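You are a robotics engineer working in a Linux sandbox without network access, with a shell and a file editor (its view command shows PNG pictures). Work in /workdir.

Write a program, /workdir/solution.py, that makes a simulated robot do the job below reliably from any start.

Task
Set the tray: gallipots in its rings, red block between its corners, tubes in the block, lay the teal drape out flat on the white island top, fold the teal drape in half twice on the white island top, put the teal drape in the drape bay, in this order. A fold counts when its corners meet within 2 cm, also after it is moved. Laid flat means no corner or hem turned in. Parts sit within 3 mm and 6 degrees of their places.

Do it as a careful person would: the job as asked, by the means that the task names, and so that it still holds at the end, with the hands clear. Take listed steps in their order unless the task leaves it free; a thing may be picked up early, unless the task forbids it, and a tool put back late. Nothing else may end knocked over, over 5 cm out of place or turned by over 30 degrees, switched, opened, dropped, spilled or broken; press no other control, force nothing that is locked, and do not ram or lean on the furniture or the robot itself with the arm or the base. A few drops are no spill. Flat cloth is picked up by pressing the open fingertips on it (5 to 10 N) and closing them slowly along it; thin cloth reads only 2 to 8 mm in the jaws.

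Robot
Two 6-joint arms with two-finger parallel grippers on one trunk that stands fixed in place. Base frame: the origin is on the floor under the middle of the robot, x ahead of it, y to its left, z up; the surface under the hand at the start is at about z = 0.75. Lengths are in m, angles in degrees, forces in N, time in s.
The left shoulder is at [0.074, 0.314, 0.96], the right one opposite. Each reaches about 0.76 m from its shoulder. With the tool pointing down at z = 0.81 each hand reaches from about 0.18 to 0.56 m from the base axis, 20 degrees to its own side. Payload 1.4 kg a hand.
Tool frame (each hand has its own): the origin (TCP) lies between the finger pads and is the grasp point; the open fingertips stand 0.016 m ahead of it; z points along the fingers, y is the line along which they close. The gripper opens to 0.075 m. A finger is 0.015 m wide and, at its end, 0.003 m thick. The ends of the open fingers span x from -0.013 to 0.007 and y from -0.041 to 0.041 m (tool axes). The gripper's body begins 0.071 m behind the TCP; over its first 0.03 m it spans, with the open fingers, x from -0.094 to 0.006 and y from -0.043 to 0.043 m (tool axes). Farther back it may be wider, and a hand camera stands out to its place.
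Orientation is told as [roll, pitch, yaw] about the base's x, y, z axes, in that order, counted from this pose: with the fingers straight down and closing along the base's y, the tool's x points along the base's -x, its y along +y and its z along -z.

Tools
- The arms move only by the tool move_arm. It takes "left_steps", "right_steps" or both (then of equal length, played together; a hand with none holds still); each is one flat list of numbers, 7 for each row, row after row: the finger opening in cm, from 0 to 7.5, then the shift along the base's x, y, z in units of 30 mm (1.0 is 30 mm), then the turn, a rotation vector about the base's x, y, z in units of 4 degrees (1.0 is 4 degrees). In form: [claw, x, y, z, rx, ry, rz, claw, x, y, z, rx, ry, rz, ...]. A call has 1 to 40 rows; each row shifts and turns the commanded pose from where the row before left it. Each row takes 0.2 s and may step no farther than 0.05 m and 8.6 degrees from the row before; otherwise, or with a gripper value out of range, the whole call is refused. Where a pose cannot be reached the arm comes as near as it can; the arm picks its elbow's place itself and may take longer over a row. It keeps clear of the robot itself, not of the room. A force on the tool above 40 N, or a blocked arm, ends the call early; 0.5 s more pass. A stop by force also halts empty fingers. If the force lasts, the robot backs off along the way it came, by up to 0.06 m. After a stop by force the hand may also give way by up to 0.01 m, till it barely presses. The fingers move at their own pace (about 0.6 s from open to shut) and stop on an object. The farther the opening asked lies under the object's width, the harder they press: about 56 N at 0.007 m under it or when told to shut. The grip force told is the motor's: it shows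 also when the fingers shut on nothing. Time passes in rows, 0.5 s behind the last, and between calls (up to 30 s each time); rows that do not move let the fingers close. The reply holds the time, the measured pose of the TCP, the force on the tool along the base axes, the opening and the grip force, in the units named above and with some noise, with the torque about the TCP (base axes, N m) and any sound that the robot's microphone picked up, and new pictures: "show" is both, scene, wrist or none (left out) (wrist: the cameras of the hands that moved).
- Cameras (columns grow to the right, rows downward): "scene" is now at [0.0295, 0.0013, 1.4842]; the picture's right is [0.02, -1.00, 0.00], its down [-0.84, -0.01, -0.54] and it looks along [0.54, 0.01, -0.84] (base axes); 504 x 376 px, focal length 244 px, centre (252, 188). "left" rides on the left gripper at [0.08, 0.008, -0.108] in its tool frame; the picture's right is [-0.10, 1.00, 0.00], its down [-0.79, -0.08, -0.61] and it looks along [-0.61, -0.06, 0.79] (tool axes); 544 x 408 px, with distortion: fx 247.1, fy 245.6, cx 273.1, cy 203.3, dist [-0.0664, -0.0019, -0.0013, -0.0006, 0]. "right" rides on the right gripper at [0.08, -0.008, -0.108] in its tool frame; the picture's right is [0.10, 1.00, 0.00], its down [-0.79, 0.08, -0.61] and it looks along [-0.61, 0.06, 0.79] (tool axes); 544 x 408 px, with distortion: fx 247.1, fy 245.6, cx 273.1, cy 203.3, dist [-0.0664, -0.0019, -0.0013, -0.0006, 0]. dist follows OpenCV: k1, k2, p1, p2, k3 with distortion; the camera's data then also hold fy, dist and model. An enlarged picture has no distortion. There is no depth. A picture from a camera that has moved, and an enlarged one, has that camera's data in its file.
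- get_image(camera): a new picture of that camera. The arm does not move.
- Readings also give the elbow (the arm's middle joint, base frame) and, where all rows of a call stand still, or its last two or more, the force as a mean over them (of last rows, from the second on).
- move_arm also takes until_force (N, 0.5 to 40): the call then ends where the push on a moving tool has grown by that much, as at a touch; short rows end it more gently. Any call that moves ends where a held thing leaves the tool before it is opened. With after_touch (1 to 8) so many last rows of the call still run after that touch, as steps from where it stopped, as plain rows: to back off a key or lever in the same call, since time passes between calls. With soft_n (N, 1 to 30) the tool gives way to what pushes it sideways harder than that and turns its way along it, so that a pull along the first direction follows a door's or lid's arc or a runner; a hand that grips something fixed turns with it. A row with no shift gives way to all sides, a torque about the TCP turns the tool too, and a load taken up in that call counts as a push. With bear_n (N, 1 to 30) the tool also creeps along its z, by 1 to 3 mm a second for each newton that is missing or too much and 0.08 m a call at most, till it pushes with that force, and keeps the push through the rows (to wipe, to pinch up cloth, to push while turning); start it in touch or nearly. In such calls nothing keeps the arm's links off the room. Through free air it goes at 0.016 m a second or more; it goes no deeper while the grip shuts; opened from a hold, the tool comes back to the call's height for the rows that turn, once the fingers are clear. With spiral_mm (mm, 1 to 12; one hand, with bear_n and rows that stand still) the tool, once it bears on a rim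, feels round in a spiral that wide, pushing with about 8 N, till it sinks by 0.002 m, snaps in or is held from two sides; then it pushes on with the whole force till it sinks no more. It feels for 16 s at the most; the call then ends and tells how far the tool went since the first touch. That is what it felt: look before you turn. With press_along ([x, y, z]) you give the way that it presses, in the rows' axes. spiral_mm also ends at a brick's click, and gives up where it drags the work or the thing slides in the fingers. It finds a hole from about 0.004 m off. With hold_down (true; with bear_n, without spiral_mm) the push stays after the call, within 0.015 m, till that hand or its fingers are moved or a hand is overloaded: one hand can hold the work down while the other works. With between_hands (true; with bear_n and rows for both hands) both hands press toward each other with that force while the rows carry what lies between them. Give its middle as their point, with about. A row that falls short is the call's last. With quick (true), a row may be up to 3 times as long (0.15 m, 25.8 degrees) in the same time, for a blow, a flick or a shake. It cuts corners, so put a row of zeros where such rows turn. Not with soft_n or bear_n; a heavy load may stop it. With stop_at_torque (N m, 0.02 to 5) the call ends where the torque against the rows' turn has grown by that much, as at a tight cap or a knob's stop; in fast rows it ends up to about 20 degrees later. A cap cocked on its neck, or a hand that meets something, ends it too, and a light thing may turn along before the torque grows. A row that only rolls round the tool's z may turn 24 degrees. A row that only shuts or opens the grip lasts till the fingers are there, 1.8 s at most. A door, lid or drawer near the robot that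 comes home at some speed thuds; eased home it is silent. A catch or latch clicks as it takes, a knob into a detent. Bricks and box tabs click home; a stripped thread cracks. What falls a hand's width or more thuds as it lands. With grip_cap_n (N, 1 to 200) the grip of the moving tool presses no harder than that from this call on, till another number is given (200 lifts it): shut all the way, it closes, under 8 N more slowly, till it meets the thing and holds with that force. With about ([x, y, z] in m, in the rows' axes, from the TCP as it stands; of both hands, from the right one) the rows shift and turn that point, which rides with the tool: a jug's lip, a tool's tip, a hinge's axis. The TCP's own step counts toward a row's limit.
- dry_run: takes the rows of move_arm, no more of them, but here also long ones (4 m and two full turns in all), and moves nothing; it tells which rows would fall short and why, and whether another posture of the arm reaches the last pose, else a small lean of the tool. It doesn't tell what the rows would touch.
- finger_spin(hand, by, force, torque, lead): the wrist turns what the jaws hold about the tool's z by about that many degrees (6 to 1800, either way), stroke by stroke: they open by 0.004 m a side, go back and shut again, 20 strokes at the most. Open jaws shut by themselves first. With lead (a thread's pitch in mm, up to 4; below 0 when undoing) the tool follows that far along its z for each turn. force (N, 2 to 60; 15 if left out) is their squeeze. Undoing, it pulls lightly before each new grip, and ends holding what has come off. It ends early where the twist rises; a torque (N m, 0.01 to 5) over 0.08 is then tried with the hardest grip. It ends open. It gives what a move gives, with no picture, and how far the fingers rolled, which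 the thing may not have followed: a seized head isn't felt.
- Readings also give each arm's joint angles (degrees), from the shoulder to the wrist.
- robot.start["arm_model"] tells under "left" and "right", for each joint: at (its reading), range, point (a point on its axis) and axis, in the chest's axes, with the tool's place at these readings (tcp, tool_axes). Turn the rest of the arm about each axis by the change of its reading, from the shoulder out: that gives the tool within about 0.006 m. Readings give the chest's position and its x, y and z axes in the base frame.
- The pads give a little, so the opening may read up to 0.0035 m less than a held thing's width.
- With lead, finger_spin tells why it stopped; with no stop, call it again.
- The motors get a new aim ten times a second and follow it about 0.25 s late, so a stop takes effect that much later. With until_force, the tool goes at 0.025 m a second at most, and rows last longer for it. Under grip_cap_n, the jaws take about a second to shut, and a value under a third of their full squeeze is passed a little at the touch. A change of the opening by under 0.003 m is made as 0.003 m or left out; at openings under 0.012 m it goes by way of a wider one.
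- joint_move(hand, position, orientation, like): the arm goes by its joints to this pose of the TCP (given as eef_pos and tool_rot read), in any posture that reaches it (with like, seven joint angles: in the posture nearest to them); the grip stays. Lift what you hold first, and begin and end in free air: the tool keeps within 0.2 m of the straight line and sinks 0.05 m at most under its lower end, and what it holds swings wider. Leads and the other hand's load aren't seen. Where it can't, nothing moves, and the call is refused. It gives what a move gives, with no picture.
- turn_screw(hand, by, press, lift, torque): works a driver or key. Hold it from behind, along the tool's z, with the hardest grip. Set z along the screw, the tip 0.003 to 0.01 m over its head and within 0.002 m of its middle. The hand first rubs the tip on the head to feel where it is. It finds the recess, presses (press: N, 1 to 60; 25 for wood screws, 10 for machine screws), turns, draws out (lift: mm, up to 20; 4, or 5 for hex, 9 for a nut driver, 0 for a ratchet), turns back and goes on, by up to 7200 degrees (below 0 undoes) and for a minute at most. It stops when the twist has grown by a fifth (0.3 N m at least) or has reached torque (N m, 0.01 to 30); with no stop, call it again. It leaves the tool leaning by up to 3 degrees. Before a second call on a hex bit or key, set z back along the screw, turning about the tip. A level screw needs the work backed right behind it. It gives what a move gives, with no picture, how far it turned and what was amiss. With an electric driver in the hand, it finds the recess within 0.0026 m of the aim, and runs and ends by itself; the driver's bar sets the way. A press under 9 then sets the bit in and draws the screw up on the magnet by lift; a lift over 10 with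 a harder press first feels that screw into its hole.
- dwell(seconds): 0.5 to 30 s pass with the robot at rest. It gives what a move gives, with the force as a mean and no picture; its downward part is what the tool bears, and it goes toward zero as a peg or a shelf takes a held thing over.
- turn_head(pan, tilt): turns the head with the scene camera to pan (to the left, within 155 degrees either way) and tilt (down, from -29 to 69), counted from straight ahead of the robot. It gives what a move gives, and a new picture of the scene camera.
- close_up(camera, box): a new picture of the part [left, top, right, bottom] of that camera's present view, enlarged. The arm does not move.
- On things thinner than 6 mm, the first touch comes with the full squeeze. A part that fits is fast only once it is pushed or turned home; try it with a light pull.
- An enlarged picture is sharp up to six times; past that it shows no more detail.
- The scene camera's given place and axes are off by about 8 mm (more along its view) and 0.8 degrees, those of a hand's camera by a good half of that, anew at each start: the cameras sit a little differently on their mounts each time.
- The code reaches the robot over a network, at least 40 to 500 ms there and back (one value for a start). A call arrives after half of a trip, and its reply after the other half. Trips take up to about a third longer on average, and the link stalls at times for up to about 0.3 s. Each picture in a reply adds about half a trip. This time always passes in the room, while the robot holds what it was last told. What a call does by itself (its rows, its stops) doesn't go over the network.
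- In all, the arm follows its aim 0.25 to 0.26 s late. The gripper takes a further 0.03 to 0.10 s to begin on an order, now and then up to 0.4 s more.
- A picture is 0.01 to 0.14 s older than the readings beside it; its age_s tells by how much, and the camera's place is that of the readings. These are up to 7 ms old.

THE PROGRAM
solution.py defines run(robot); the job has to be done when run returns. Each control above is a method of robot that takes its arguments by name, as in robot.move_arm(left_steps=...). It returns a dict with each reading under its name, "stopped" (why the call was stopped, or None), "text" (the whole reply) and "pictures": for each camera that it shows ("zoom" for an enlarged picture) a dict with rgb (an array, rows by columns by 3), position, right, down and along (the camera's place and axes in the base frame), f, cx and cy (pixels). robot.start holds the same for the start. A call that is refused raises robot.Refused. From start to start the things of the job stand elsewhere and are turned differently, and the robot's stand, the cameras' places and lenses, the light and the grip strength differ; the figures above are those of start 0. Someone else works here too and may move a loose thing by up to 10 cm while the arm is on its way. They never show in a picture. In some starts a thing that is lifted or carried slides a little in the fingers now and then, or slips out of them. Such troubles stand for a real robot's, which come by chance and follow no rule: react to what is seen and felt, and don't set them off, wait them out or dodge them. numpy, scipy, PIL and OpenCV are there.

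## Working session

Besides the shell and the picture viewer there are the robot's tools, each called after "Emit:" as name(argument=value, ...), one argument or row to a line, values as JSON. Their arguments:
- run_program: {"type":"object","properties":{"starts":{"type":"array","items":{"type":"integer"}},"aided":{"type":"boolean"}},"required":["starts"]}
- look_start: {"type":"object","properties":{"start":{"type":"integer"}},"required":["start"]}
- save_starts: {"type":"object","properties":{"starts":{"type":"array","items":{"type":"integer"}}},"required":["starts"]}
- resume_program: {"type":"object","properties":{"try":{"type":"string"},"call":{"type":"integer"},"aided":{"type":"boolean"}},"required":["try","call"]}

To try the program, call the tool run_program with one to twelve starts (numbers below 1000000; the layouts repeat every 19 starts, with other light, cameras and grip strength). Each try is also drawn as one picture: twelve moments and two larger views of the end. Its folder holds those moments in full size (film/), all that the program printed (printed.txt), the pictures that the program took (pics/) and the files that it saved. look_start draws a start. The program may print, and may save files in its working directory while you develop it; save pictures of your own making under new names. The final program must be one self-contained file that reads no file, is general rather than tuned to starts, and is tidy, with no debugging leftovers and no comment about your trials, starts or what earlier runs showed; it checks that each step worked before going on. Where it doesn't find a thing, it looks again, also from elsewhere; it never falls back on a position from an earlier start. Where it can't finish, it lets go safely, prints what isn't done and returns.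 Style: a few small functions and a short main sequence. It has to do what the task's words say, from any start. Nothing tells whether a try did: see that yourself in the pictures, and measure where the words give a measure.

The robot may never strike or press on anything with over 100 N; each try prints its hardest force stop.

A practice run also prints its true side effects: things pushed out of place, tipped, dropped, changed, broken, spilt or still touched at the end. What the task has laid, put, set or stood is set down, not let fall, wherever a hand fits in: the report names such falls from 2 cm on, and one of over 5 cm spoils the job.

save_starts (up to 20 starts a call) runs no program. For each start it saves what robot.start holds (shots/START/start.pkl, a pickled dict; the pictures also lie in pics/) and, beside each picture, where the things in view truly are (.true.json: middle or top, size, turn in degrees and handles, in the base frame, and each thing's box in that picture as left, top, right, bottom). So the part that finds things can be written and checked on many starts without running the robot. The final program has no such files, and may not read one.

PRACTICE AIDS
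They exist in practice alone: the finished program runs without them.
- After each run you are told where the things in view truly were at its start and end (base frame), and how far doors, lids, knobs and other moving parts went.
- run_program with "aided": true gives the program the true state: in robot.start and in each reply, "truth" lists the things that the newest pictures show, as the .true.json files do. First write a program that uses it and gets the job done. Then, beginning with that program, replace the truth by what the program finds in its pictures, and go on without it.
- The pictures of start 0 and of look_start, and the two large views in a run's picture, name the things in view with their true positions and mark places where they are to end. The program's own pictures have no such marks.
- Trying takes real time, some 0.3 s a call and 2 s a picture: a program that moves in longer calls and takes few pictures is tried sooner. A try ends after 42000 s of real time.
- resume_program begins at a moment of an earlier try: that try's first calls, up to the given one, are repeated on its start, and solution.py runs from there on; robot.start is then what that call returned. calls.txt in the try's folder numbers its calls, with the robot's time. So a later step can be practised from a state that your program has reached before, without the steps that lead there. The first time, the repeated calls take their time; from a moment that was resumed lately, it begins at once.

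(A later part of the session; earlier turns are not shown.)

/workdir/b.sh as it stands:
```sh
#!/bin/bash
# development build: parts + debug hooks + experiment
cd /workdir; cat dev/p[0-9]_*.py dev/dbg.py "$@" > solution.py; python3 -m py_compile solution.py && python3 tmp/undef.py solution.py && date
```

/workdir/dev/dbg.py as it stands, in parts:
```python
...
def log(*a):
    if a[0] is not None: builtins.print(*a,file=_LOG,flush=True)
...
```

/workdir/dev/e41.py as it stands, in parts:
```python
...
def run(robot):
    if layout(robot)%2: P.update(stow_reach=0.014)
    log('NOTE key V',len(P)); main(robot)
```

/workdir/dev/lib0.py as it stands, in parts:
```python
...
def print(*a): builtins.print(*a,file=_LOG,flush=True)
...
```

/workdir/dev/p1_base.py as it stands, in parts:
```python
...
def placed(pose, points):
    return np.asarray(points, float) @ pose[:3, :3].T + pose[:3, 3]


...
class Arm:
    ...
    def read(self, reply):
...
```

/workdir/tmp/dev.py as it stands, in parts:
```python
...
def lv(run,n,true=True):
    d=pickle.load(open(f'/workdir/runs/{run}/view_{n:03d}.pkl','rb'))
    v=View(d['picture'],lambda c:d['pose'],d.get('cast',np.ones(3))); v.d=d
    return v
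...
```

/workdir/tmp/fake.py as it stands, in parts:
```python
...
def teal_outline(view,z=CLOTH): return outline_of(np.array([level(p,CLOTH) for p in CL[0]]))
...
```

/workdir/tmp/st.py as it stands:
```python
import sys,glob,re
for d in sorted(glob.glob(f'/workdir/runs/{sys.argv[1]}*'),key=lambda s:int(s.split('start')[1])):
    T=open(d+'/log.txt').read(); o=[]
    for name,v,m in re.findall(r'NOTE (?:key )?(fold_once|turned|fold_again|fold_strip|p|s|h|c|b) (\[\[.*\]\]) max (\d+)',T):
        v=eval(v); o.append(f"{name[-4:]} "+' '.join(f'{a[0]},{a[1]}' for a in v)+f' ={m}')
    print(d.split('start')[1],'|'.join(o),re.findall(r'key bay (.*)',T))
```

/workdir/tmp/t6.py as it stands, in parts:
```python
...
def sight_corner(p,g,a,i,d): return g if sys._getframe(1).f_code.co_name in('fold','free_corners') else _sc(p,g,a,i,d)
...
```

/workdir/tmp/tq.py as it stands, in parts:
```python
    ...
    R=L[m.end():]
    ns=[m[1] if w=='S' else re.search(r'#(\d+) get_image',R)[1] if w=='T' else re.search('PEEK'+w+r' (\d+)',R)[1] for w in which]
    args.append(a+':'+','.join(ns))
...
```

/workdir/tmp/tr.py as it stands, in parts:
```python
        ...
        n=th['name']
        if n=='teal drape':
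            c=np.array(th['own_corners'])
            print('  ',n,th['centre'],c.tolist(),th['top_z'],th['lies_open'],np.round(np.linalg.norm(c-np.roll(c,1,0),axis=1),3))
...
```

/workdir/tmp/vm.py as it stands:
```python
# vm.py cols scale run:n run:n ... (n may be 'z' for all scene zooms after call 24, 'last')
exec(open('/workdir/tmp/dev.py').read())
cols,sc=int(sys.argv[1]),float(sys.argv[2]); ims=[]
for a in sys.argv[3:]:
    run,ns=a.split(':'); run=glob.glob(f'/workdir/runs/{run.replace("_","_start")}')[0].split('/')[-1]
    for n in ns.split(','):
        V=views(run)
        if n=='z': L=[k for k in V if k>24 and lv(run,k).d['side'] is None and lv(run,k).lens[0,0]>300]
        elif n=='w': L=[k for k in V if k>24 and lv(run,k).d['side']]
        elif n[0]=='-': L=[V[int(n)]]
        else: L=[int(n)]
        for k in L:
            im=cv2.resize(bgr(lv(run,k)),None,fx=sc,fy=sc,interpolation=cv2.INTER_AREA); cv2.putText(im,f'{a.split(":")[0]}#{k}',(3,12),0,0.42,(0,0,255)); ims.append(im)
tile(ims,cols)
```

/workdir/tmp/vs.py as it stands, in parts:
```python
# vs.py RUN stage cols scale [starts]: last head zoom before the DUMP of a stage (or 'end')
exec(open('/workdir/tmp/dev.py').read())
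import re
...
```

View /workdir/tmp/m.png

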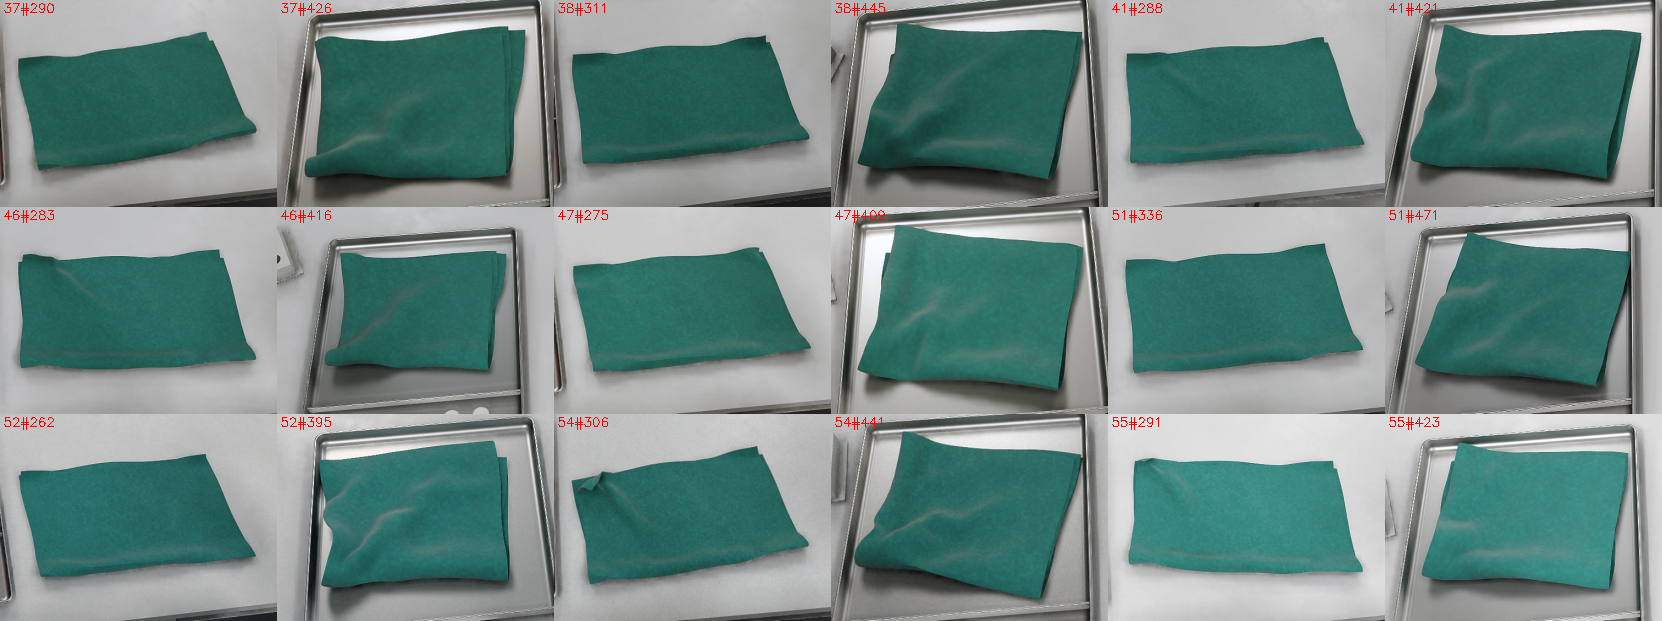

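```bash
cd /workdir && cat tmp/f2.py; python3 tmp/f2.py 100; python3 tmp/f2.py 099; python3 tmp/st.py 099 | cut -c1-110
```

```text
import sys,re,glob,ast,numpy as np
for r in sys.argv[1:]:
  for d in sorted(glob.glob(f'/workdir/runs/{r}*'),key=lambda s:int(s.split('start')[1])):
    L=open(d+'/log.txt').read().split('\n')
    e=[i for i,l in enumerate(L) if l.startswith('NOTE fold_again') or l.startswith('NOTE fold_strip')]
    if not e: continue
    i=max(k for k in range(e[0]) if L[k].startswith('NOTE release'))
    dr=lambda k:np.array(ast.literal_eval(L[k][6:L[k].index(']]')+2]))
    pre=dr(max(k for k in range(i) if L[k].startswith('DRAPE'))); post=dr(max(k for k in range(e[0]) if L[k].startswith('DRAPE')))
    rel=ast.literal_eval(L[i][13:])
    fr=[l[10:].replace(' ','') for l in L[i-22:i] if l.startswith('NOTE free')]
    print(d.split('/')[-1],'D',pre[3][:2],'L',rel[0][0],rel[0][4],'R',rel[1][0],rel[1][4],'pre B',pre[1]-pre[3],'C',pre[2]-pre[3],'post B',post[1]-post[3],'C',post[2]-post[3],'dD',(post[3]-pre[3])[:2]); print('    ',fr)
100_start37 D [ 445 -242] L [-39, -29, 15] [-0.18, -0.41, -0.89] R [-33, 18, 22] [-0.4, 0.39, -0.83] pre B [-13  10  32] C [-12  20  37] post B [9 9 4] C [ 4 21  7] dD [23  2]
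     ['right([-7,37],[3,-1])', 'leftNone', 'right([3,2],[13,-5])', 'left([0,-14],[5,185])', 'right([2,1],[15,-4])', 'left([0,-1],[5,185])']
100_start38 D [ 420 -244] L [-45, -20, 20] [-0.16, -0.4, -0.9] R [-27, 24, 17] [-0.37, 0.49, -0.79] pre B [-14  -8  41] C [-11   1  48] post B [  9 -13   4] C [ 7 -6  6] dD [0 0]
     ['right([-14,3],[5,-6])', 'leftNone', 'right([-1,-1],[4,-7])', 'left([7,5],[53,188])', 'right([-1,0],[4,-7])', 'left([0,1],[53,188])']
100_start41 D [ 486 -266] L [-39, -29, 18] [-0.06, -0.42, -0.91] R [-29, 18, 17] [-0.38, 0.4, -0.84] pre B [-20  -5  35] C [-19   1  42] post B [ 2 -5  3] C [1 0 5] dD [2 1]
     ['right([-6,27],[-22,13])', 'leftNone', 'right([3,-5],[-19,8])', 'left([-1,-14],[-32,190])', 'right([1,-2],[-18,6])', 'left([-1,1],[-34,191])']
100_start46 D [ 450 -296] L [-43, -26, 16] [-0.02, -0.4, -0.91] R [-31, 20, 16] [-0.36, 0.42, -0.84] pre B [-20   4  39] C [-20  15  42] post B [ 6 -3  2] C [3 7 5] dD [0 1]
     ['right([-14,15],[-4,-2])', 'leftNone', 'right([2,3],[-2,1])', 'left([15,-12],[14,193])', 'right([1,0],[-1,1])', 'left([-2,-1],[11,192])']
100_start47 D [ 442 -310] L [-43, -26, 21] [0.15, -0.45, -0.88] R [-24, 20, 16] [-0.29, 0.45, -0.85] pre B [-13  -9  38] C [-12   1  43] post B [  9 -11   1] C [11  0  9] dD [ 0 -1]
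     ['right([-9,5],[-1,-13])', 'leftNone', 'right([2,1],[1,-12])', 'left([6,-3],[26,183])', 'right([0,1],[2,-11])', 'left([0,0],[23,183])']
100_start51 D [ 423 -251] L [-49, -14, 15] [-0.1, -0.4, -0.91] R [-24, 27, 15] [-0.4, 0.54, -0.74] pre B [-10  -3  46] C [-12  -1  46] post B [ 10 -12   0] C [  4 -10   5] dD [0 0]
     ['right([-12,0],[-4,-11])', 'left([10,-5],[61,175])', 'right([-1,0],[-5,-12])', 'left([-1,0],[60,175])', 'right([0,0],[-5,-12])', 'left([-1,1],[59,176])']
100_start52 D [ 450 -281] L [-39, -29, 15] [-0.19, -0.43, -0.88] R [-29, 18, 17] [-0.37, 0.39, -0.84] pre B [-19  -1  34] C [-20  -5  35] post B [10  6  2] C [9 4 4] dD [2 0]
     ['right([-29,39],[-15,3])', 'leftNone', 'right([4,1],[-11,4])', 'left([-4,1],[-27,195])', 'right([1,1],[-11,5])', 'left([-2,1],[-29,196])']
100_start54 D [ 422 -222] L [-49, -11, 16] [-0.15, -0.38, -0.91] R [-20, 29, 16] [-0.34, 0.58, -0.74] pre B [-12  -6  42] C [-6  4 48] post B [  3 -16   0] C [ 2 -7  8] dD [0 0]
     ['right([-3,5],[0,-6])', 'left([1,4],[72,167])', 'right([-2,-1],[-5,-16])', 'left([1,1],[73,168])', 'right([-1,-1],[-3,-8])', 'left([-1,-1],[72,167])']
100_start55 D [ 436 -304] L [-45, -24, 16] [0.06, -0.41, -0.91] R [-26, 22, 16] [-0.33, 0.43, -0.84] pre B [-19 -10  32] C [-18  -2  38] post B [  0 -16   2] C [-2 -8  6] dD [5 0]
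     ['rightNone', 'left([1,-14],[51,174])', 'right([-8,10],[6,7])', 'left([0,2],[51,177])', 'right([0,3],[6,9])', 'left([-1,1],[50,177])']
099_start20 D [ 432 -242] L [-46, -20, 14] [-0.16, -0.39, -0.91] R [-27, 23, 16] [-0.38, 0.48, -0.79] pre B [-15  -6  51] C [-13   1  54] post B [  9 -11   0] C [ 4 -4  7] dD [0 0]
     ['right([-14,16],[0,-8])', 'leftNone', 'right([-2,-2],[-3,-10])', 'left([13,0],[38,182])', 'right([-1,-2],[-4,-12])', 'left([-1,1],[38,183])']
099_start21 D [ 439 -279] L [-46, -21, 12] [-0.03, -0.41, -0.91] R [-26, 19, 15] [-0.3, 0.44, -0.85] pre B [-18 -10  38] C [-15   5  44] post B [  9 -10   3] C [6 2 5] dD [0 1]
     ['right([-8,26],[10,-6])', 'leftNone', 'right([1,3],[12,-2])', 'left([-5,-10],[20,190])', 'right([2,-2],[14,-4])', 'left([-1,0],[19,190])']
099_start23 D [ 450 -240] L [-44, -25, 16] [-0.13, -0.4, -0.91] R [-26, 21, 17] [-0.41, 0.45, -0.8] pre B [-13  12  34] C [-13   2  38] post B [7 9 3] C [3 1 4] dD [4 0]
     ['right([-9,26],[-6,5])', 'leftNone', 'right([3,1],[-2,2])', 'left([2,0],[14,191])', 'right([1,0],[-1,2])', 'left([-1,1],[13,192])']
099_start26 D [ 443 -259] L [-43, -22, 17] [-0.05, -0.42, -0.91] R [-25, 23, 15] [-0.38, 0.48, -0.79] pre B [-9  3 51] C [-13  -3  50] post B [16 -7  0] C [  6 -10   5] dD [-1  0]
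     ['rightNone', 'left([-7,-4],[29,182])', 'right([-4,-7],[-4,-13])', 'left([0,0],[29,182])', 'right([-2,-1],[-5,-5])', 'left([-1,0],[29,182])']
099_start28 D [ 422 -311] L [-48, -30, 19] [0.12, -0.48, -0.87] R [-26, 26, 18] [-0.38, 0.49, -0.78] pre B [-9  1 45] C [-8  8 48] post B [17 -5  0] C [20 12  5] dD [1 0]
     ['right([-21,9],[-1,-11])', 'leftNone', 'right([1,0],[0,-11])', 'leftNone', 'right([0,0],[0,-11])', 'left([19,6],[46,185])']
099_start29 D [ 431 -276] L [-45, -21, 15] [0.02, -0.43, -0.9] R [-26, 26, 17] [-0.36, 0.5, -0.79] pre B [-11  -9  45] C [-7  8 51] post B [  7 -17   0] C [ 8 -1  8] dD [0 1]
     ['right([-11,1],[-2,-7])', 'leftNone', 'right([-2,-1],[-2,-13])', 'leftNone', 'right([-1,-1],[-3,-13])', 'left([10,9],[46,181])']
099_start30 D [ 433 -275] L [-46, -22, 17] [-0.05, -0.4, -0.91] R [-30, 23, 15] [-0.4, 0.46, -0.79] pre B [-16  -5  35] C [-17   0  36] post B [  3 -10   2] C [-1 -3  5] dD [4 0]
     ['right([-11,7],[3,-5])', 'leftNone', 'right([1,1],[4,-4])', 'left([7,-11],[37,180])', 'right([0,0],[4,-4])', 'left([-1,1],[36,181])']
099_start33 D [ 464 -320] L [-45, -24, 16] [0.06, -0.41, -0.91] R [-26, 21, 18] [-0.33, 0.43, -0.84] pre B [-23   1  36] C [-25  -3  37] post B [-1 -4  3] C [-5 -7  5] dD [3 0]
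     ['right([-14,15],[-16,10])', 'leftNone', 'right([4,2],[-14,4])', 'left([4,-1],[-2,193])', 'right([2,1],[-12,6])', 'left([-1,0],[-3,194])']
099_start34 D [ 464 -325] L [-44, -24, 16] [0.15, -0.42, -0.9] R [-27, 21, 15] [-0.33, 0.42, -0.84] pre B [-20   5  50] C [-24   2  48] post B [13 -2  0] C [ 4 -5  6] dD [1 0]
     ['right([-14,7],[-19,-5])', 'leftNone', 'right([1,1],[-13,3])', 'left([4,-7],[-6,186])', 'right([0,0],[-18,-4])', 'left([0,2],[-6,188])']
099_start35 D [ 434 -251] L [-43, -22, 18] [-0.05, -0.42, -0.91] R [-20, 23, 20] [-0.42, 0.5, -0.76] pre B [-11 -15  43] C [-11 -10  45] post B [  3 -20   2] C [ -3 -13   5] dD [0 0]
     ['rightNone', 'leftNone', 'right([-18,-11],[-11,-22])', 'left([19,9],[46,177])', 'right([-1,0],[-6,-10])', 'left([-1,1],[45,178])']
099_start36 D [ 460 -299] L [-39, -30, 19] [0.1, -0.41, -0.91] R [-30, 19, 16] [-0.38, 0.4, -0.83] pre B [-26  -1  35] C [-26  -1  38] post B [-7 -6  3] C [-9 -7  5] dD [3 1]
     ['right([-3,6],[5,12])', 'left([7,-18],[14,189])', 'right([2,-5],[7,7])', 'left([0,2],[14,191])', 'right([1,-2],[8,5])', 'left([0,0],[13,192])']
20 once 0,-3 6,7 =20|rned -2,-2 6,-5 =19|gain -3,-13 9,-11 4,-4 =14 []
21 once 2,3 12,9 =18|rned 3,-3 7,-10 =17|gain 6,-9 9,-10 6,2 =13 []
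23 once 3,2 7,7 =17|rned 3,-4 4,-6 =16|gain 3,-8 7,9 3,1 =17 []
25  []
26 once 0,-1 9,8 =17|rned 1,-5 7,-9 =17|gain -1,-11 16,-7 6,-10 =17 []
28 once -2,-2 4,8 =18|rned -2,1 5,-3 =17|gain -4,-8 17,-5 20,12 =31 []
29 once 2,2 10,10 =19|rned 3,-4 8,-8 =18|gain 1,-7 7,-17 8,-1 =18 []
30 once -1,-3 -1,4 =22|rned -2,-1 3,-3 =22|gain -1,-12 3,-10 -1,-3 =12 []
33 once 4,-5 9,11 =19|rned -3,-6 8,-6 =17|gain -1,-9 -1,-4 -5,-7 =9 []
34 once -4,-5 2,6 =21|rned -4,3 4,-4 =21|gain -3,-11 13,-2 4,-5 =18 []
35 once 14,-9 8,11 =23|rned -1,-14 9,-8 =22|gain -6,-18 3,-20 -3,-13 =20 []
36 once -7,-2 2,9 =20|rned -2,4 8,-2 =19|gain 1,-8 -7,-6 -9,-7 =12 []
```

```bash
cd /workdir && cat > tmp/f3.py <<'EOF'
import sys,re,glob,ast,numpy as np
R=[]
for r in sys.argv[1:]:
  for d in sorted(glob.glob(f'/workdir/runs/{r}*'),key=lambda s:int(s.split('start')[1])):
    L=open(d+'/log.txt').read().split('\n')
    e=[i for i,l in enumerate(L) if l.startswith('NOTE fold_again') or l.startswith('NOTE fold_strip')]
    if not e: continue
    i=max(k for k in range(e[0]) if L[k].startswith('NOTE release'))
    dr=lambda k:np.array(ast.literal_eval(L[k][6:L[k].index(']]')+2]))
    last=lambda n,s:max(k for k in range(n) if L[k].startswith(s))
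    pre=dr(last(i,'DRAPE')); post=dr(last(e[0],'DRAPE'))
    rel=ast.literal_eval(L[i][13:]); y=np.array(rel[1][6]); w=y[:2]/np.linalg.norm(y[:2])*np.sign(y[0]); M=np.array([[w[0],w[1],0],[-w[1],w[0],0],[0,0,1]])
    f=lambda v:(M@v).round().astype(int)
    tr=last(i,'NOTE key traced r'); k=last(tr,'NOTE trace in'); k0=last(k,'NOTE trace r')
    t0=dr(last(k0,'DRAPE')); t1=dr(min(j for j in range(tr,i) if L[j].startswith('DRAPE')))
    print(d.split('/')[-1].replace('start',''),'yaw %3d'%np.degrees(np.arctan2(w[1],w[0])),L[k0][13:21],'tip',f(rel[1][0]),'A',f(pre[0]-pre[3])[:2],'preB',f(pre[1]-pre[3]),'C',f(pre[2]-pre[3]),'postB',f(post[1]-post[3])[:2],'C',f(post[2]-post[3])[:2],'pick dC',f(t1[2]-t0[2]),'B-C',f(t1[1]-t1[2]))
EOF
python3 tmp/f3.py 099 100 | sed 's/\[ */[/g; s/  */ /g'
```

```text
099_20 yaw -10 (18, 54) tip [-31 18 16] A [-1 -13] preB [-14 -9 51] C [-13 -1 54] postB [11 -9] C [5 -3] pick dC [82 -48 27] B-C [1 -6 2]
099_21 yaw -7 (12, 54) tip [-28 15 15] A [5 -7] preB [-17 -12 38] C [-16 3 44] postB [10 -9] C [6 3] pick dC [84 -25 29] B-C [5 -12 -1]
099_23 yaw -5 (24, 54) tip [-28 18 17] A [3 -8] preB [-14 11 34] C [-13 1 38] postB [6 10] C [3 1] pick dC [91 -17 24] B-C [2 10 1]
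099_26 yaw -9 (18, 54) tip [-28 19 15] A [0 -10] preB [-9 2 51] C [-12 -5 50] postB [17 -4] C [8 -9] pick dC [7 -1 30] B-C [-2 7 3]
099_28 yaw -7 (0, 54) tip [-29 22 18] A [-3 -6] preB [-9 0 45] C [-9 7 48] postB [18 -3] C [18 15] pick dC [72 -5 25] B-C [1 -7 1]
099_29 yaw -11 (18, 54) tip [-31 20 17] A [2 -5] preB [-9 -11 45] C [-8 6 51] postB [10 -15] C [8 1] pick dC [86 -3 29] B-C [5 -12 -1]
099_30 yaw -7 (6, 54) tip [-33 19 15] A [-1 -11] preB [-15 -7 35] C [-17 -2 36] postB [4 -9] C [-1 -3] pick dC [81 -113 24] B-C [0 -5 3]
099_33 yaw -5 (36, 54) tip [-28 19 18] A [-1 -9] preB [-23 -1 36] C [-25 -5 37] postB [-1 -4] C [-4 -7] pick dC [59 -44 23] B-C [-1 5 2]
099_34 yaw -4 (36, 54) tip [-29 19 15] A [-3 -11] preB [-20 3 50] C [-24 0 48] postB [13 -1] C [4 -5] pick dC [62 -33 28] B-C [-3 3 5]
099_35 yaw -9 (12, 54) tip [-24 19 20] A [-4 -13] preB [-8 -17 43] C [-9 -12 45] postB [6 -19] C [-1 -13] pick dC [66 -51 27] B-C [1 -3 2]
099_36 yaw 0 (24, 54) tip [-30 19 16] A [-3 -2] preB [-26 -1 35] C [-26 -1 38] postB [-7 -6] C [-9 -7] pick dC [83 -98 25] B-C [0 1 1]
100_37 yaw 0 (24, 54) tip [-33 18 22] A [4 -10] preB [-13 10 32] C [-12 20 37] postB [9 9] C [4 21] pick dC [103 -71 28] B-C [3 -9 0]
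100_38 yaw -11 (24, 54) tip [-31 18 17] A [2 -7] preB [-12 -11 41] C [-11 -1 48] postB [11 -11] C [8 -5] pick dC [84 -33 28] B-C [4 -9 0]
100_41 yaw 1 (24, 54) tip [-28 19 17] A [4 -4] preB [-20 -4 35] C [-19 2 42] postB [2 -5] C [1 0] pick dC [98 -131 27] B-C [4 -5 0]
100_46 yaw -2 (36, 54) tip [-32 19 16] A [-4 -10] preB [-20 3 39] C [-21 14 42] postB [6 -3] C [3 7] pick dC [74 -86 30] B-C [1 -10 1]
100_47 yaw -6 (36, 54) tip [-26 17 16] A [4 -5] preB [-12 -10 38] C [-12 0 43] postB [10 -10] C [11 1] pick dC [79 -20 27] B-C [3 -3 0]
100_51 yaw -15 (18, 54) tip [-30 19 15] A [-3 -12] preB [-9 -6 46] C [-11 -4 46] postB [13 -9] C [7 -9] pick dC [84 -74 26] B-C [-2 -2 4]
100_52 yaw 1 (24, 54) tip [-28 19 17] A [-4 -5] preB [-19 0 34] C [-20 -4 35] postB [10 6] C [9 4] pick dC [76 -43 20] B-C [-1 4 2]
100_54 yaw -21 (24, 54) tip [-29 20 16] A [1 -14] preB [-9 -10 42] C [-7 2 48] postB [9 -14] C [4 -6] pick dC [66 1 27] B-C [3 -7 0]
100_55 yaw -4 (0, 54) tip [-28 20 16] A [-7 -2] preB [-18 -12 32] C [-18 -4 38] postB [1 -16] C [-1 -8] pick dC [80 -94 28] B-C [4 -7 1]
```

```bash
cd /workdir && cat > tmp/f4.py <<'EOF'
exec(open('/workdir/tmp/dev.py').read())
import re,ast
R=[]
for r in sys.argv[1:]:
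  for d in sorted(glob.glob(f'/workdir/runs/{r}*'),key=lambda s:int(s.split('start')[1])):
    L=open(d+'/log.txt').read().split('\n'); run=d.split('/')[-1]
    e=[i for i,l in enumerate(L) if l.startswith('NOTE fold_again') or l.startswith('NOTE fold_strip')]
    if not e: continue
    last=lambda n,s:max(k for k in range(n) if L[k].startswith(s))
    i=last(e[0],'NOTE release')
    dr=lambda k:np.array(ast.literal_eval(L[k][6:L[k].index(']]')+2]))
    pre=dr(last(i,'DRAPE')); post=dr(last(e[0],'DRAPE'))
    rel=ast.literal_eval(L[i][13:]); y=np.array(rel[1][6]); w=y[:2]/np.linalg.norm(y[:2])*np.sign(y[0]); M=np.array([[w[0],w[1],0],[-w[1],w[0],0],[0,0,1]])
    f=lambda v:(M@v).round().astype(int)
    tr=last(i,'NOTE key traced r'); k=last(tr,'NOTE trace in'); k0=last(k,'NOTE trace r')
    n0=[int(l.split()[0][1:]) for l in L[k0:k] if 'get_image' in l and 'right' in l][0]; v=lv(run,n0); c0=np.array(v.d['truth']['teal drape'][0]['own_corners'])
    seen=sight_corner(teal_outline(v),c0[2],M[1],M[0],0.06)
    if seen is None: print(run,'none'); continue
    n1=int(L[min(j for j in range(tr,i) if L[j].startswith('PEEKW'))].split()[1]); tip=placed(lv(run,n1).d['tool'],[0,0,0.016]); t1=dr(min(j for j in range(tr,i) if L[j].startswith('DRAPE')))
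    print(run.replace('start',''),L[k][-8:-5],'B0',f(1000*(c0[1]-c0[2])),'seen-C',f(1000*(seen-c0[2]))[:2],'tip-seen',f(1000*(tip-seen)),'dB',f(t1[1]-1000*c0[2]),'dC',f(t1[2]-1000*c0[2]),'| preC-D',f(pre[2]-pre[3]),'A',f(pre[0]-pre[3])[1],'post',f(post[2]-post[3])[:2])
EOF
python3 tmp/f4.py 099 100 | sed 's/\[ */[/g; s/  */ /g'
```

```text
099_20 (36 B0 [2 -2 15] seen-C [-8 -12] tip-seen [31 20 9] dB [8 -4 29] dC [7 2 27] | preC-D [-13 -1 54] A -13 post [5 -3]
099_21 (36 B0 [6 -10 11] seen-C [9 -5] tip-seen [35 14 9] dB [13 -14 28] dC [8 -2 29] | preC-D [-16 3 44] A -7 post [6 3]
099_23 (36 B0 [3 -4 14] seen-C [-6 -1] tip-seen [30 18 7] dB [7 6 25] dC [5 -4 24] | preC-D [-13 1 38] A -8 post [3 1]
099_26 (36 B0 [0 4 9] seen-C [-12 -14] tip-seen [34 22 9] dB [5 6 33] dC [7 -1 30] | preC-D [-12 -5 50] A -10 post [8 -9]
099_28 (36 B0 [5 -1 15] seen-C [-2 -7] tip-seen [30 19 8] dB [8 -6 26] dC [7 1 25] | preC-D [-9 7 48] A -6 post [18 15]
099_29 (36 B0 [6 -11 12] seen-C [-12 -17] tip-seen [32 20 10] dB [12 -13 28] dC [7 -1 29] | preC-D [-8 6 51] A -5 post [8 1]
099_30 (36 B0 [1 -2 14] seen-C [-1 -6] tip-seen [29 21 8] dB [4 -7 27] dC [4 -1 24] | preC-D [-17 -2 36] A -11 post [-1 -3]
099_33 (36 B0 [3 -2 13] seen-C [-13 0] tip-seen [29 20 7] dB [4 -7 25] dC [5 -12 23] | preC-D [-25 -5 37] A -9 post [-4 -7]
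099_34 (36 B0 [1 2 16] seen-C [-17 -8] tip-seen [36 16 10] dB [4 -3 33] dC [7 -5 28] | preC-D [-24 0 48] A -11 post [4 -5]
099_35 (36 B0 [2 -3 14] seen-C [-11 -15] tip-seen [31 20 10] dB [7 -6 29] dC [6 -3 27] | preC-D [-9 -12 45] A -13 post [-1 -13]
099_36 (36 B0 [4 3 14] seen-C [3 1] tip-seen [29 19 10] dB [6 0 26] dC [6 -1 25] | preC-D [-26 -1 38] A -2 post [-9 -7]
100_37 (36 B0 [5 -11 3] seen-C [9 -22] tip-seen [32 20 11] dB [9 -12 28] dC [6 -3 28] | preC-D [-12 20 37] A -10 post [4 21]
100_38 (36 B0 [6 -2 18] seen-C [-3 -8] tip-seen [32 19 10] dB [10 -9 28] dC [6 0 28] | preC-D [-11 -1 48] A -7 post [8 -5]
100_41 (36 B0 [7 -1 13] seen-C [-27 2] tip-seen [32 18 11] dB [11 -7 27] dC [7 -2 27] | preC-D [-19 2 42] A -4 post [1 0]
100_46 (36 B0 [4 -10 11] seen-C [0 -8] tip-seen [32 20 12] dB [8 -8 31] dC [7 2 30] | preC-D [-21 14 42] A -10 post [3 7]
100_47 (36 B0 [5 -3 10] seen-C [-2 -10] tip-seen [34 16 10] dB [12 -9 27] dC [9 -6 27] | preC-D [-12 0 43] A -5 post [11 1]
100_51 (36 B0 [0 -1 15] seen-C [-8 -14] tip-seen [29 19 9] dB [2 -5 30] dC [4 -3 26] | preC-D [-11 -4 46] A -12 post [7 -9]
100_52 (36 B0 [0 3 12] seen-C [-11 3] tip-seen [31 16 5] dB [5 -5 22] dC [6 -9 20] | preC-D [-20 -4 35] A -5 post [9 4]
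100_54 (36 B0 [6 -6 14] seen-C [-8 -17] tip-seen [32 20 10] dB [11 -9 27] dC [8 -1 27] | preC-D [-7 2 48] A -14 post [4 -6]
100_55 (36 B0 [5 -5 13] seen-C [4 4] tip-seen [34 20 10] dB [12 -13 29] dC [9 -6 28] | preC-D [-18 -4 38] A -2 post [-1 -8]
```

```bash
cd /workdir && sed -n '/DUMP set_tray/,$p' runs/100_start43/log.txt | grep -E "NOTE (scoop|size|key|release)|PEEK|get_image.*right|^DRAPE" | cut -c1-135 | head -40
```

```text
NOTE scoop left 0.0022 taken 0.0327 reach 0.0168
#229 get_image t=None {'camera': 'right'} taken
NOTE scoop right 0.0023 taken 0.0322 reach 0.0141
DRAPE [[512, 53, 1176], [521, -291, 1171], [562, -284, 799], [513, 64, 810]] {'top_z': 1.183, 'lies_open': 0.12}
NOTE key hang [426, 421] C [41, 7, 49] D [1, 11, 60]
PEEKH 239
DRAPE [[316, 63, 778], [323, -290, 783], [701, -286, 751], [696, 69, 751]] {'top_z': 0.794, 'lies_open': 0.94}
NOTE release [([318, 47, 778], 'took', [33, 17], 'z', [0.59, -0.0, -0.8], 'y', [0.8, -0.0, 0.59]), ([318, -283, 778], 'took', [32, 14],
PEEK 250
DRAPE [[281, 62, 751], [322, -271, 758], [701, -286, 751], [696, 69, 751]] {'top_z': 0.768, 'lies_open': 0.99}
NOTE size [-13. -33.   1.   4.] 14
NOTE key smooth 1
PEEK 258
DRAPE [[291, 38, 751], [359, -291, 758], [739, -280, 751], [701, 74, 751]] {'top_z': 0.768, 'lies_open': 0.98}
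NOTE size [-21. -23.   1.  -1.] 17
NOTE key smooth -1
PEEK 266
DRAPE [[285, 42, 751], [338, -291, 758], [719, -292, 751], [699, 64, 751]] {'top_z': 0.769, 'lies_open': 1.0}
NOTE size [-12. -30.   2.   4.] 13
NOTE scoop left 0.0027 taken 0.0341 reach 0.015
#276 get_image t=None {'camera': 'right'} taken
NOTE scoop right 0.0027 taken 0.0344 reach 0.0147
DRAPE [[515, 57, 1167], [532, -265, 1178], [542, -339, 824], [525, 16, 786]] {'top_z': 1.178, 'lies_open': 0.11}
NOTE key hang [417, 428] C [10, -74, 74] D [10, -41, 36]
PEEKH 284
DRAPE [[317, 65, 776], [335, -268, 781], [669, -326, 751], [698, 30, 751]] {'top_z': 0.796, 'lies_open': 0.92}
NOTE release [([320, 49, 778], 'took', [34, 15], 'z', [0.59, -0.0, -0.81], 'y', [0.81, 0.01, 0.59]), ([320, -281, 778], 'took', [34, 15
PEEK 295
DRAPE [[283, 63, 751], [302, -268, 762], [669, -326, 751], [698, 30, 751]] {'top_z': 0.768, 'lies_open': 0.98}
NOTE size [ -8. -41.   3.   5.] 13
NOTE key smooth 1
PEEK 303
DRAPE [[291, 44, 751], [328, -285, 762], [698, -325, 751], [705, 33, 751]] {'top_z': 0.767, 'lies_open': 0.99}
NOTE size [-11. -40.   4.   3.] 14
NOTE key smooth -1
PEEK 311
DRAPE [[282, 55, 751], [290, -279, 762], [655, -346, 751], [694, 9, 751]] {'top_z': 0.768, 'lies_open': 0.99}
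NOTE size [ -7. -39.   4.   3.] 13
NOTE scoop left 0.0027 taken 0.0344 reach 0.0137
#321 get_image t=None {'camera': 'right'} taken
```

```bash
cd /workdir && python3 tmp/vm.py 3 0.9 100_43:229,250,276,295,321,-1; grep -E "^#(23[0-9]|24[0-6]) " runs/100_start43/log.txt | sed -E 's/err \[[^]]*\]\[[^]]*\]//g' | cut -c1-230
```

```text
#230 move_arm t=307.0 | r n=3 at [ 0.2976 -0.3447  0.7775]  F[0.9 1.8 2.3] w=0.043 g=0.1 
#231 move_arm t=309.1 | r n=7 at [ 0.2915 -0.3443  0.7616]  F[-0.2 -1.   6.9] w=0.043 g=0.0 
#232 move_arm t=310.0 | r n=1 at [ 0.2942 -0.3448  0.7799]  F[ 2.7  0.5 -2.9] w=0.043 g=0.0 
#233 move_arm t=312.2 | r n=7 at [ 0.2924 -0.3456  0.764 ]  F[ 0.2 -0.8 10.3] w=0.0429 g=0.1 
#234 move_arm t=314.9 | r n=7 at [ 0.3057 -0.3503  0.7647]  F[-2.6 -0.7 11.5] w=0.0023 g=57.9 
#235 move_arm t=316.0 | r n=2 at [ 0.3094 -0.3504  0.7765]  F[-0.5 -0.4 -2.3] w=0.0023 g=58.0 
#236 move_arm t=322.1 | l n=25 at [ 0.5329 -0.0865  1.1727]  F[-0.7  2.5 -2. ] w=0.0021 g=58.0 | r n=25 at [ 0.4127 -0.3856  1.176 ]  F[-2.3  1.  -3.8] w=0.0021 g=57.5 
#237 move_arm t=324.9 | l n=10 at [0.5061 0.0455 1.181 ]  F[ 3.7 -4.8  2.2] w=0.0021 g=58.7 | r n=10 at [ 0.5064 -0.2826  1.1721]  F[-2.8 -0.6 -2.9] w=0.0022 g=58.1 
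#238 dwell t=327.1 {'seconds': 1.5}
#239 get_image t=None {'camera': 'scene'} taken
#240 move_arm t=332.4 | l n=21 at [0.3444 0.0454 0.8368]  F[ 1.  -1.9  1.2] w=0.0021 g=57.8 | r n=21 at [ 0.3462 -0.2819  0.8342]  F[ 2.4 -0.1  0. ] w=0.0022 g=57.5 
#241 move_arm t=334.0 | l n=4 at [0.3098 0.0463 0.7934]  F[ 0.3 -0.5  2.5] w=0.0021 g=57.9 | r n=4 at [ 0.318  -0.2817  0.7973]  F[-2.5  1.6  1.1] w=0.0022 g=57.6 
#242 move_arm t=335.0 | l n=1 at [0.3086 0.0467 0.7912]  F[ 0.5 -0.3  1.5] w=0.0021 g=57.8 | r n=1 at [ 0.3116 -0.2812  0.7925]  F[0.2 1.1 2.9] w=0.0022 g=58.3 
#243 move_arm t=335.9 | r n=1 at [ 0.3098 -0.283   0.792 ]  F[ 3.9  1.1 -1.6] w=0.0022 g=58.3 
#244 get_image t=None {'camera': 'scene'} taken
#245 move_arm t=338.2 | l n=3 at [0.3078 0.0489 0.7894]  F[-0.3 -0.7  0.3] w=0.0601 g=0.0 | r n=3 at [ 0.3078 -0.283   0.7912]  F[ 2.2  1.  -2. ] w=0.0602 g=0.1 
#246 move_arm t=340.1 | l n=5 at [0.3097 0.0507 0.8747]  F[ 0.4 -0.1 -2.8] w=0.0601 g=0.1 | r n=5 at [ 0.3063 -0.2841  0.8736]  F[ 3.5  1.5 -1. ] w=0.0602 g=0.1 
```

View /workdir/tmp/m.png

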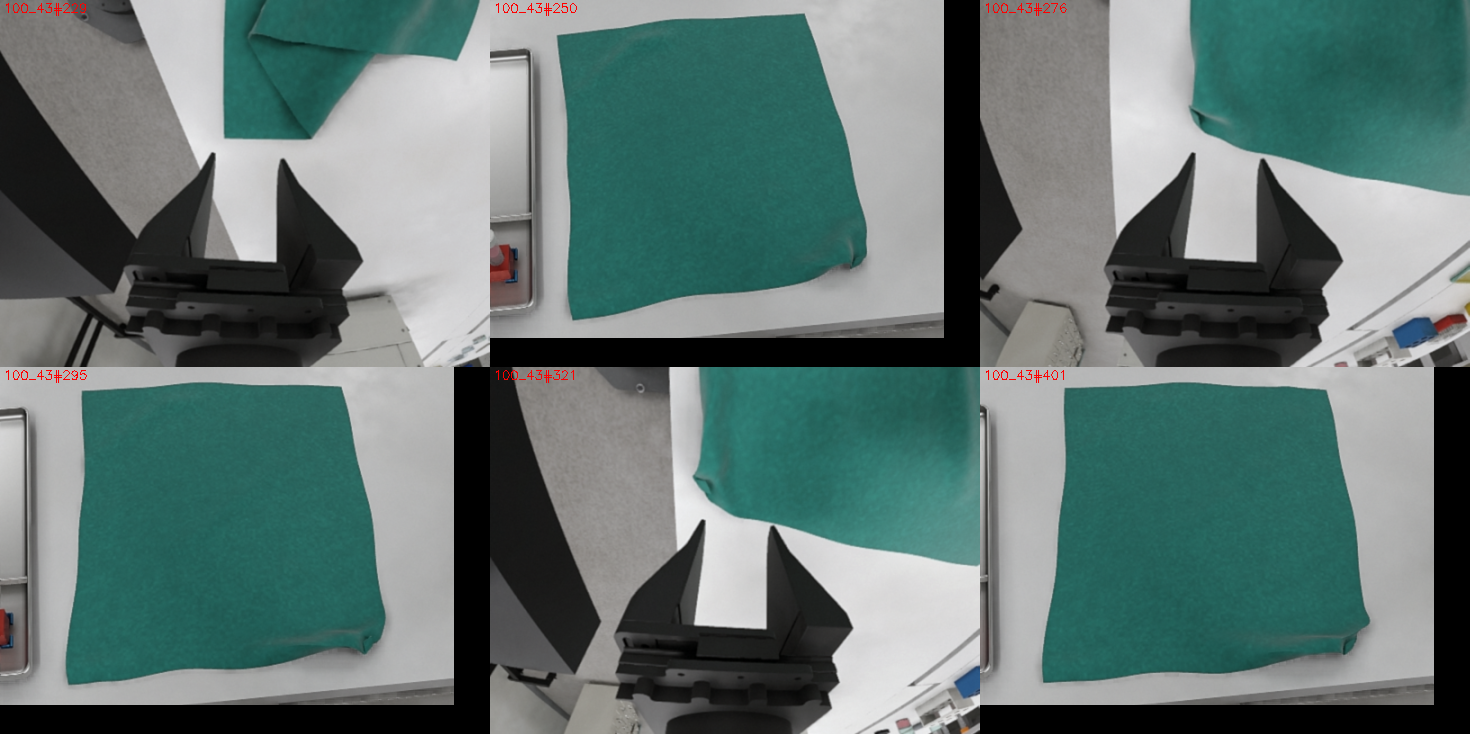

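```bash
cd /workdir && cat r.sh; ls tmp/mk*; sed -n 248,252p runs/100_start43/calls.txt | cut -c1-100; grep -n "PEEK " runs/099_start25/log.txt | head -2;  grep -E "key hang" -B1 runs/100_*/log.txt runs/099_start25/log.txt | grep DRAPE | cut -c6-75; sed -n '/DUMP part3/,$p' runs/100_start50/log.txt | grep -E "NOTE" | cut -c1-110 | head -40
```

```text
#!/bin/bash
# resume build: r.sh 065_2:fold1,065_0:flat files...
cd /workdir; python3 - "$1" <<'PY'
import sys,base64,pickle,re
L=[]
for item in sys.argv[1].split(','):
    r,d=item.split(':'); r=r.replace('_','_start')
    st=pickle.load(open(f'runs/{r}/{d}.pkl','rb')); st['name']=d
    st['time']=float(re.search(rf"^{st['n']} ([0-9.]+)",open(f'runs/{r}/calls.txt').read(),re.M).group(1))
    L.append(base64.b64encode(pickle.dumps(st))); print(r,d,'call',st['n'],st['time'])
open('tmp/state.py','w').write(f'STATE={L!r}\n')
PY
shift; ./b.sh tmp/state.py "$@"
248 349.6 s move_arm
249 350.9 s turn_head
250 351.2 s close_up
251 355.8 s move_arm
252 356.9 s move_arm
61:PEEK 49
73:PEEK 57
100_start37/log.txt-DRAPE [[500, 6, 1177], [516, -340, 1168], [537, -3
100_start38/log.txt-DRAPE [[511, 10, 1178], [511, -338, 1176], [535, -
100_start41/log.txt-DRAPE [[538, 54, 1166], [537, -292, 1171], [581, -
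100_start43/log.txt-DRAPE [[512, 53, 1176], [521, -291, 1171], [562, -
100_start43/log.txt-DRAPE [[515, 57, 1167], [532, -265, 1178], [542, -
100_start43/log.txt-DRAPE [[516, 59, 1169], [505, -265, 1170], [549, -
100_start43/log.txt-DRAPE [[515, 58, 1173], [507, -274, 1176], [555, -
100_start46/log.txt-DRAPE [[515, 6, 1176], [516, -344, 1170], [549, -3
100_start47/log.txt-DRAPE [[512, -100, 1176], [524, -447, 1175], [566,
100_start51/log.txt-DRAPE [[516, 59, 1171], [525, -292, 1174], [563, -
100_start52/log.txt-DRAPE [[520, -97, 1176], [514, -446, 1176], [537, 
100_start54/log.txt-DRAPE [[510, 8, 1177], [538, -337, 1168], [565, -3
100_start55/log.txt-DRAPE [[516, 1, 1174], [512, -350, 1172], [543, -3
099_start25/log.txt-DRAPE [[525, 55, 1167], [517, -288, 1173], [540, -
099_start25/log.txt-DRAPE [[525, 63, 1167], [506, -263, 1164], [535, -
099_start25/log.txt-DRAPE [[523, 59, 1174], [512, -269, 1180], [535, -
099_start25/log.txt-DRAPE [[522, 61, 1170], [515, -271, 1187], [541, -ls: cannot access 'tmp/mk*': No such file or directory
```

```bash
cd /workdir && sed -n '/DUMP part2/,$p' runs/100_start50/log.txt | grep -E "NOTE (width|part|sink|sits|creep|FAILED|key|   true|survey)" | sed -E 's/NOTE +//; s/ +/ /g; s/\[ /[/g' | cut -c1-90 | tr '\n' ';' | cut -c1-2200; echo; echo; sed -n '/DUMP part3/,$p' runs/100_start53/log.txt | grep -E "NOTE" | sed -E 's/NOTE +//; s/ +/ /g; s/\[ /[/g' | cut -c1-90 | tr '\n' ';' | cut -c1-1500
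```

```text
survey [2, 1, 2];width 0.016 lean 25.0 J3 67.0;part [50, 75] [-0.8 -0.7 -2.5 -0.5 0.7 -0. ];true-est [0. -1. -0.3] tilt 1;creep 3 [5.3 -3.9 10.7];part [43, 76] [-0.1 0.4 0.2 0.1 0.2 -0. ];true-est [0.3 -0.7 -1.2] tilt 0;creep 2 [5.1 -3.5 9.5];part [54, 76] [0.3 0.1 0.2 -0. 0. -0.1];true-est [0.5 -0.9 -0.7] tilt 1;creep 0 [4.8 -3.8 9.7];sink [-0.3 0.7 -0.5];sink [-1.1 0.1 0.3];part [35, 7] [-3.8 4.4 1.8 8.9 7.5 -0.4];true-est [-1.4 2. -0.7] tilt 0;sits [1.4 -0.9 0.7 8.9 7.5 -0.4];survey [2, 1, 1];width 0.0172 lean 30.0 J3 60.0;part [26, 75] [0.5 -3.1 2.5 -0.6 0.2 -0.1];true-est [0.3 0.3 -1.2] tilt 2;creep 28 [4.9 -3.8 10.4];part [21, 64] [8.8 -6.8 3.1 -6.1 -6.7 0.1];true-est [0.6 0.4 -1. ] tilt 11;creep 14 [7.7 -4.8 2.7];part [3, 71] [2. -2.5 -0.7 -2.1 -1.8 -0.1];true-est [-0.7 -0.2 -1.2] tilt 13;creep 15 [3. -1.7 3.3];part [74] [4.1 -3.9 -2. -3.7 -3.7 0. ];true-est [1.1 -0.6 1.8] tilt 17;creep 6 [5.8 -3.7 10.4];part [71] [1.1 0.2 0.2 -0.2 -0.4 0.1];true-est [-0.3 -1.2 0.4] tilt 17;creep 4 [4.2 -2.4 7.7];part [76] [0.9 -0.6 1. -0.7 -0.8 0. ];true-est [1. -2.2 -1.4] tilt 17;creep 3 [5. -2.2 7.7];sink [9.7 -3.7 10. ];part [74] [2.8 -0.6 2.2 -1.5 -2. 0.1];true-est [-1.8 -1.9 -0.3] tilt 18;creep 7 [2.9 -2.6 5.6];part [23, 72] [2.8 -5.9 4.2 -4.1 -3.3 0.1];true-est [-1.3 -0.6 -0.5] tilt 6;creep 14 [3.8 -1.9 6.6];part [76] [5.3 -7.3 -2.1 -4.1 -3.7 0.2];true-est [-1.6 0.8 0.8] tilt 11;creep 9 [7.7 -4.6 3.2];part [69] [2.4 -0.2 1.7 -2. -2.5 0.2];true-est [-0.9 -0.7 -0.1] tilt 14;creep 11 [5.7 -3.9 10.2];part [76] [1.6 -1.8 -0.2 -1.1 -1.1 0.1];true-est [-1.7 4.7 -2.9] tilt 14;creep 8 [4.7 -3.9 5.4];part [76] [5.1 -3.7 0.3 -3.5 -3.8 0.3];true-est [-1.6 3.8 0.1] tilt 19;creep 9 [5.4 -4. 9.9];sink [3.1 -0.6 9.8];part [51] [7.4 -6.1 3.3 -5.2 -5.7 0.3];true-est [-2.9 5.4 -0.8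] tilt 23;creep 12 [6. -3.9 10.1];part [76] [3.1 -3. 1.9 -1.4 -1.4 -0. ];true-est [-6.1 1.9 -1.7] tilt 2;creep 19 [5.1 -4.5 10.2];part [76] [1.7 -1.5 0.9 -1.6 -1.6 -0. ];true-est [-2.2 2.5 -6. ] tilt 2;creep 6 [5.7 -4.3 10.4];part [75] [1.8 -1.2 0. -1.1 -1.1 -0. ];true-est [-3.2 2.7 -5.3] tilt 3;creep 11 [5.5 -3.8 9.7];part [76] [2.4 -2.2 0.4 -1.9 -1.8 -0.1];true-est [-2.6 2. -3.9] tilt 6;creep 5 [5.6 -3.8 


survey [2, 1, 1];see tube 176 [40] [538. 284.2 750.5];see tube 180 [48] [538. 283.9 751.6];see tube 182 [55] [535.7 281.6 753.2];width 0.0163 lean 15.0 J3 71.0;place 186 [-0.1 -2.3 1.1];place 187 [0.3 -0.9 -0.5];part [74, 75] [-1.5 0.1 5.5 -0.6 -0.2 -0. ];true-est [1.1 0.1 -0.8] tilt 1;creep 8 [2.2 -1.9 6.8];place 197 [0. -0. 0.];place 198 [0.4 -1. -0.6];part [44, 76] [0.3 0. 0.2 -0.6 -0.2 0. ];true-est [0.5 -0. -1. ] tilt 1;creep 6 [2.3 -2.2 6.7];place 205 [-0.3 -0.1 -0. ];place 206 [0.6 -1. -0.4];part [44, 76] [-0.3 0.1 0.2 -0.1 -0. 0. ];true-est [0.5 -0. -1. ] tilt 1;creep 0 [2.4 -2. 7. ];sink [0.1 0.1 -0.1];sink [-0.8 0.7 -0.1];place 211 [0. 0. 0.];place 212 [0.7 -1.2 -0.5];part [24, 3] [-6.2 -0.3 1.9 -0.3 12.5 -1.3];true-est [-1.5 1.2 -0.9] tilt 1;sits [2.5 -0.2 0.9 -0.3 12.5 -1.3];survey [2, 1, 0];survey [2, 1, 0];survey [2, 1, 0];survey [2, 1, 0];FAILED Failed('no tube was found standing free') [('run', 1829), ('set_tray', 1150), ('set;
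```

```bash
cd /workdir && sed -n '/DUMP part3/,$p' runs/100_start50/log.txt | sed -E 's/err \[[^]]*\]\[[^]]*\]//g; s/ +/ /g' | grep -v "^creep" | cut -c1-100 | awk 'NR>3 && (NR<34 || (NR>46 && NR<62))'
```

```text
(no output)
```

```bash
cd /workdir && grep -n "DUMP\|NOTE survey" runs/100_start50/log.txt | tr '\n' ' '; grep "NOTE see tube" runs/100_start50/log.txt
```

```text
25:NOTE survey [2, 1, 2] 84:DUMP part0 at call 53 87:NOTE survey [2, 1, 2] 162:DUMP part1 at call 93 165:NOTE survey [2, 1, 2] 228:DUMP part2 at call 127 231:NOTE survey [2, 1, 2] 302:NOTE survey [2, 1, 1] NOTE see tube 132 [52] [573.1 420.1 757.4]
NOTE see tube 135 [40] [574.9 423.9 753.8]
NOTE see tube 138 [58] [570.1 422.8 758.2]
NOTE see tube 168 [48] [617.2 423.5 754.2]
NOTE see tube 170 [58] [611.6 424.7 758.8]
NOTE see tube 172 [69] [612.4 424.5 757.7]
```

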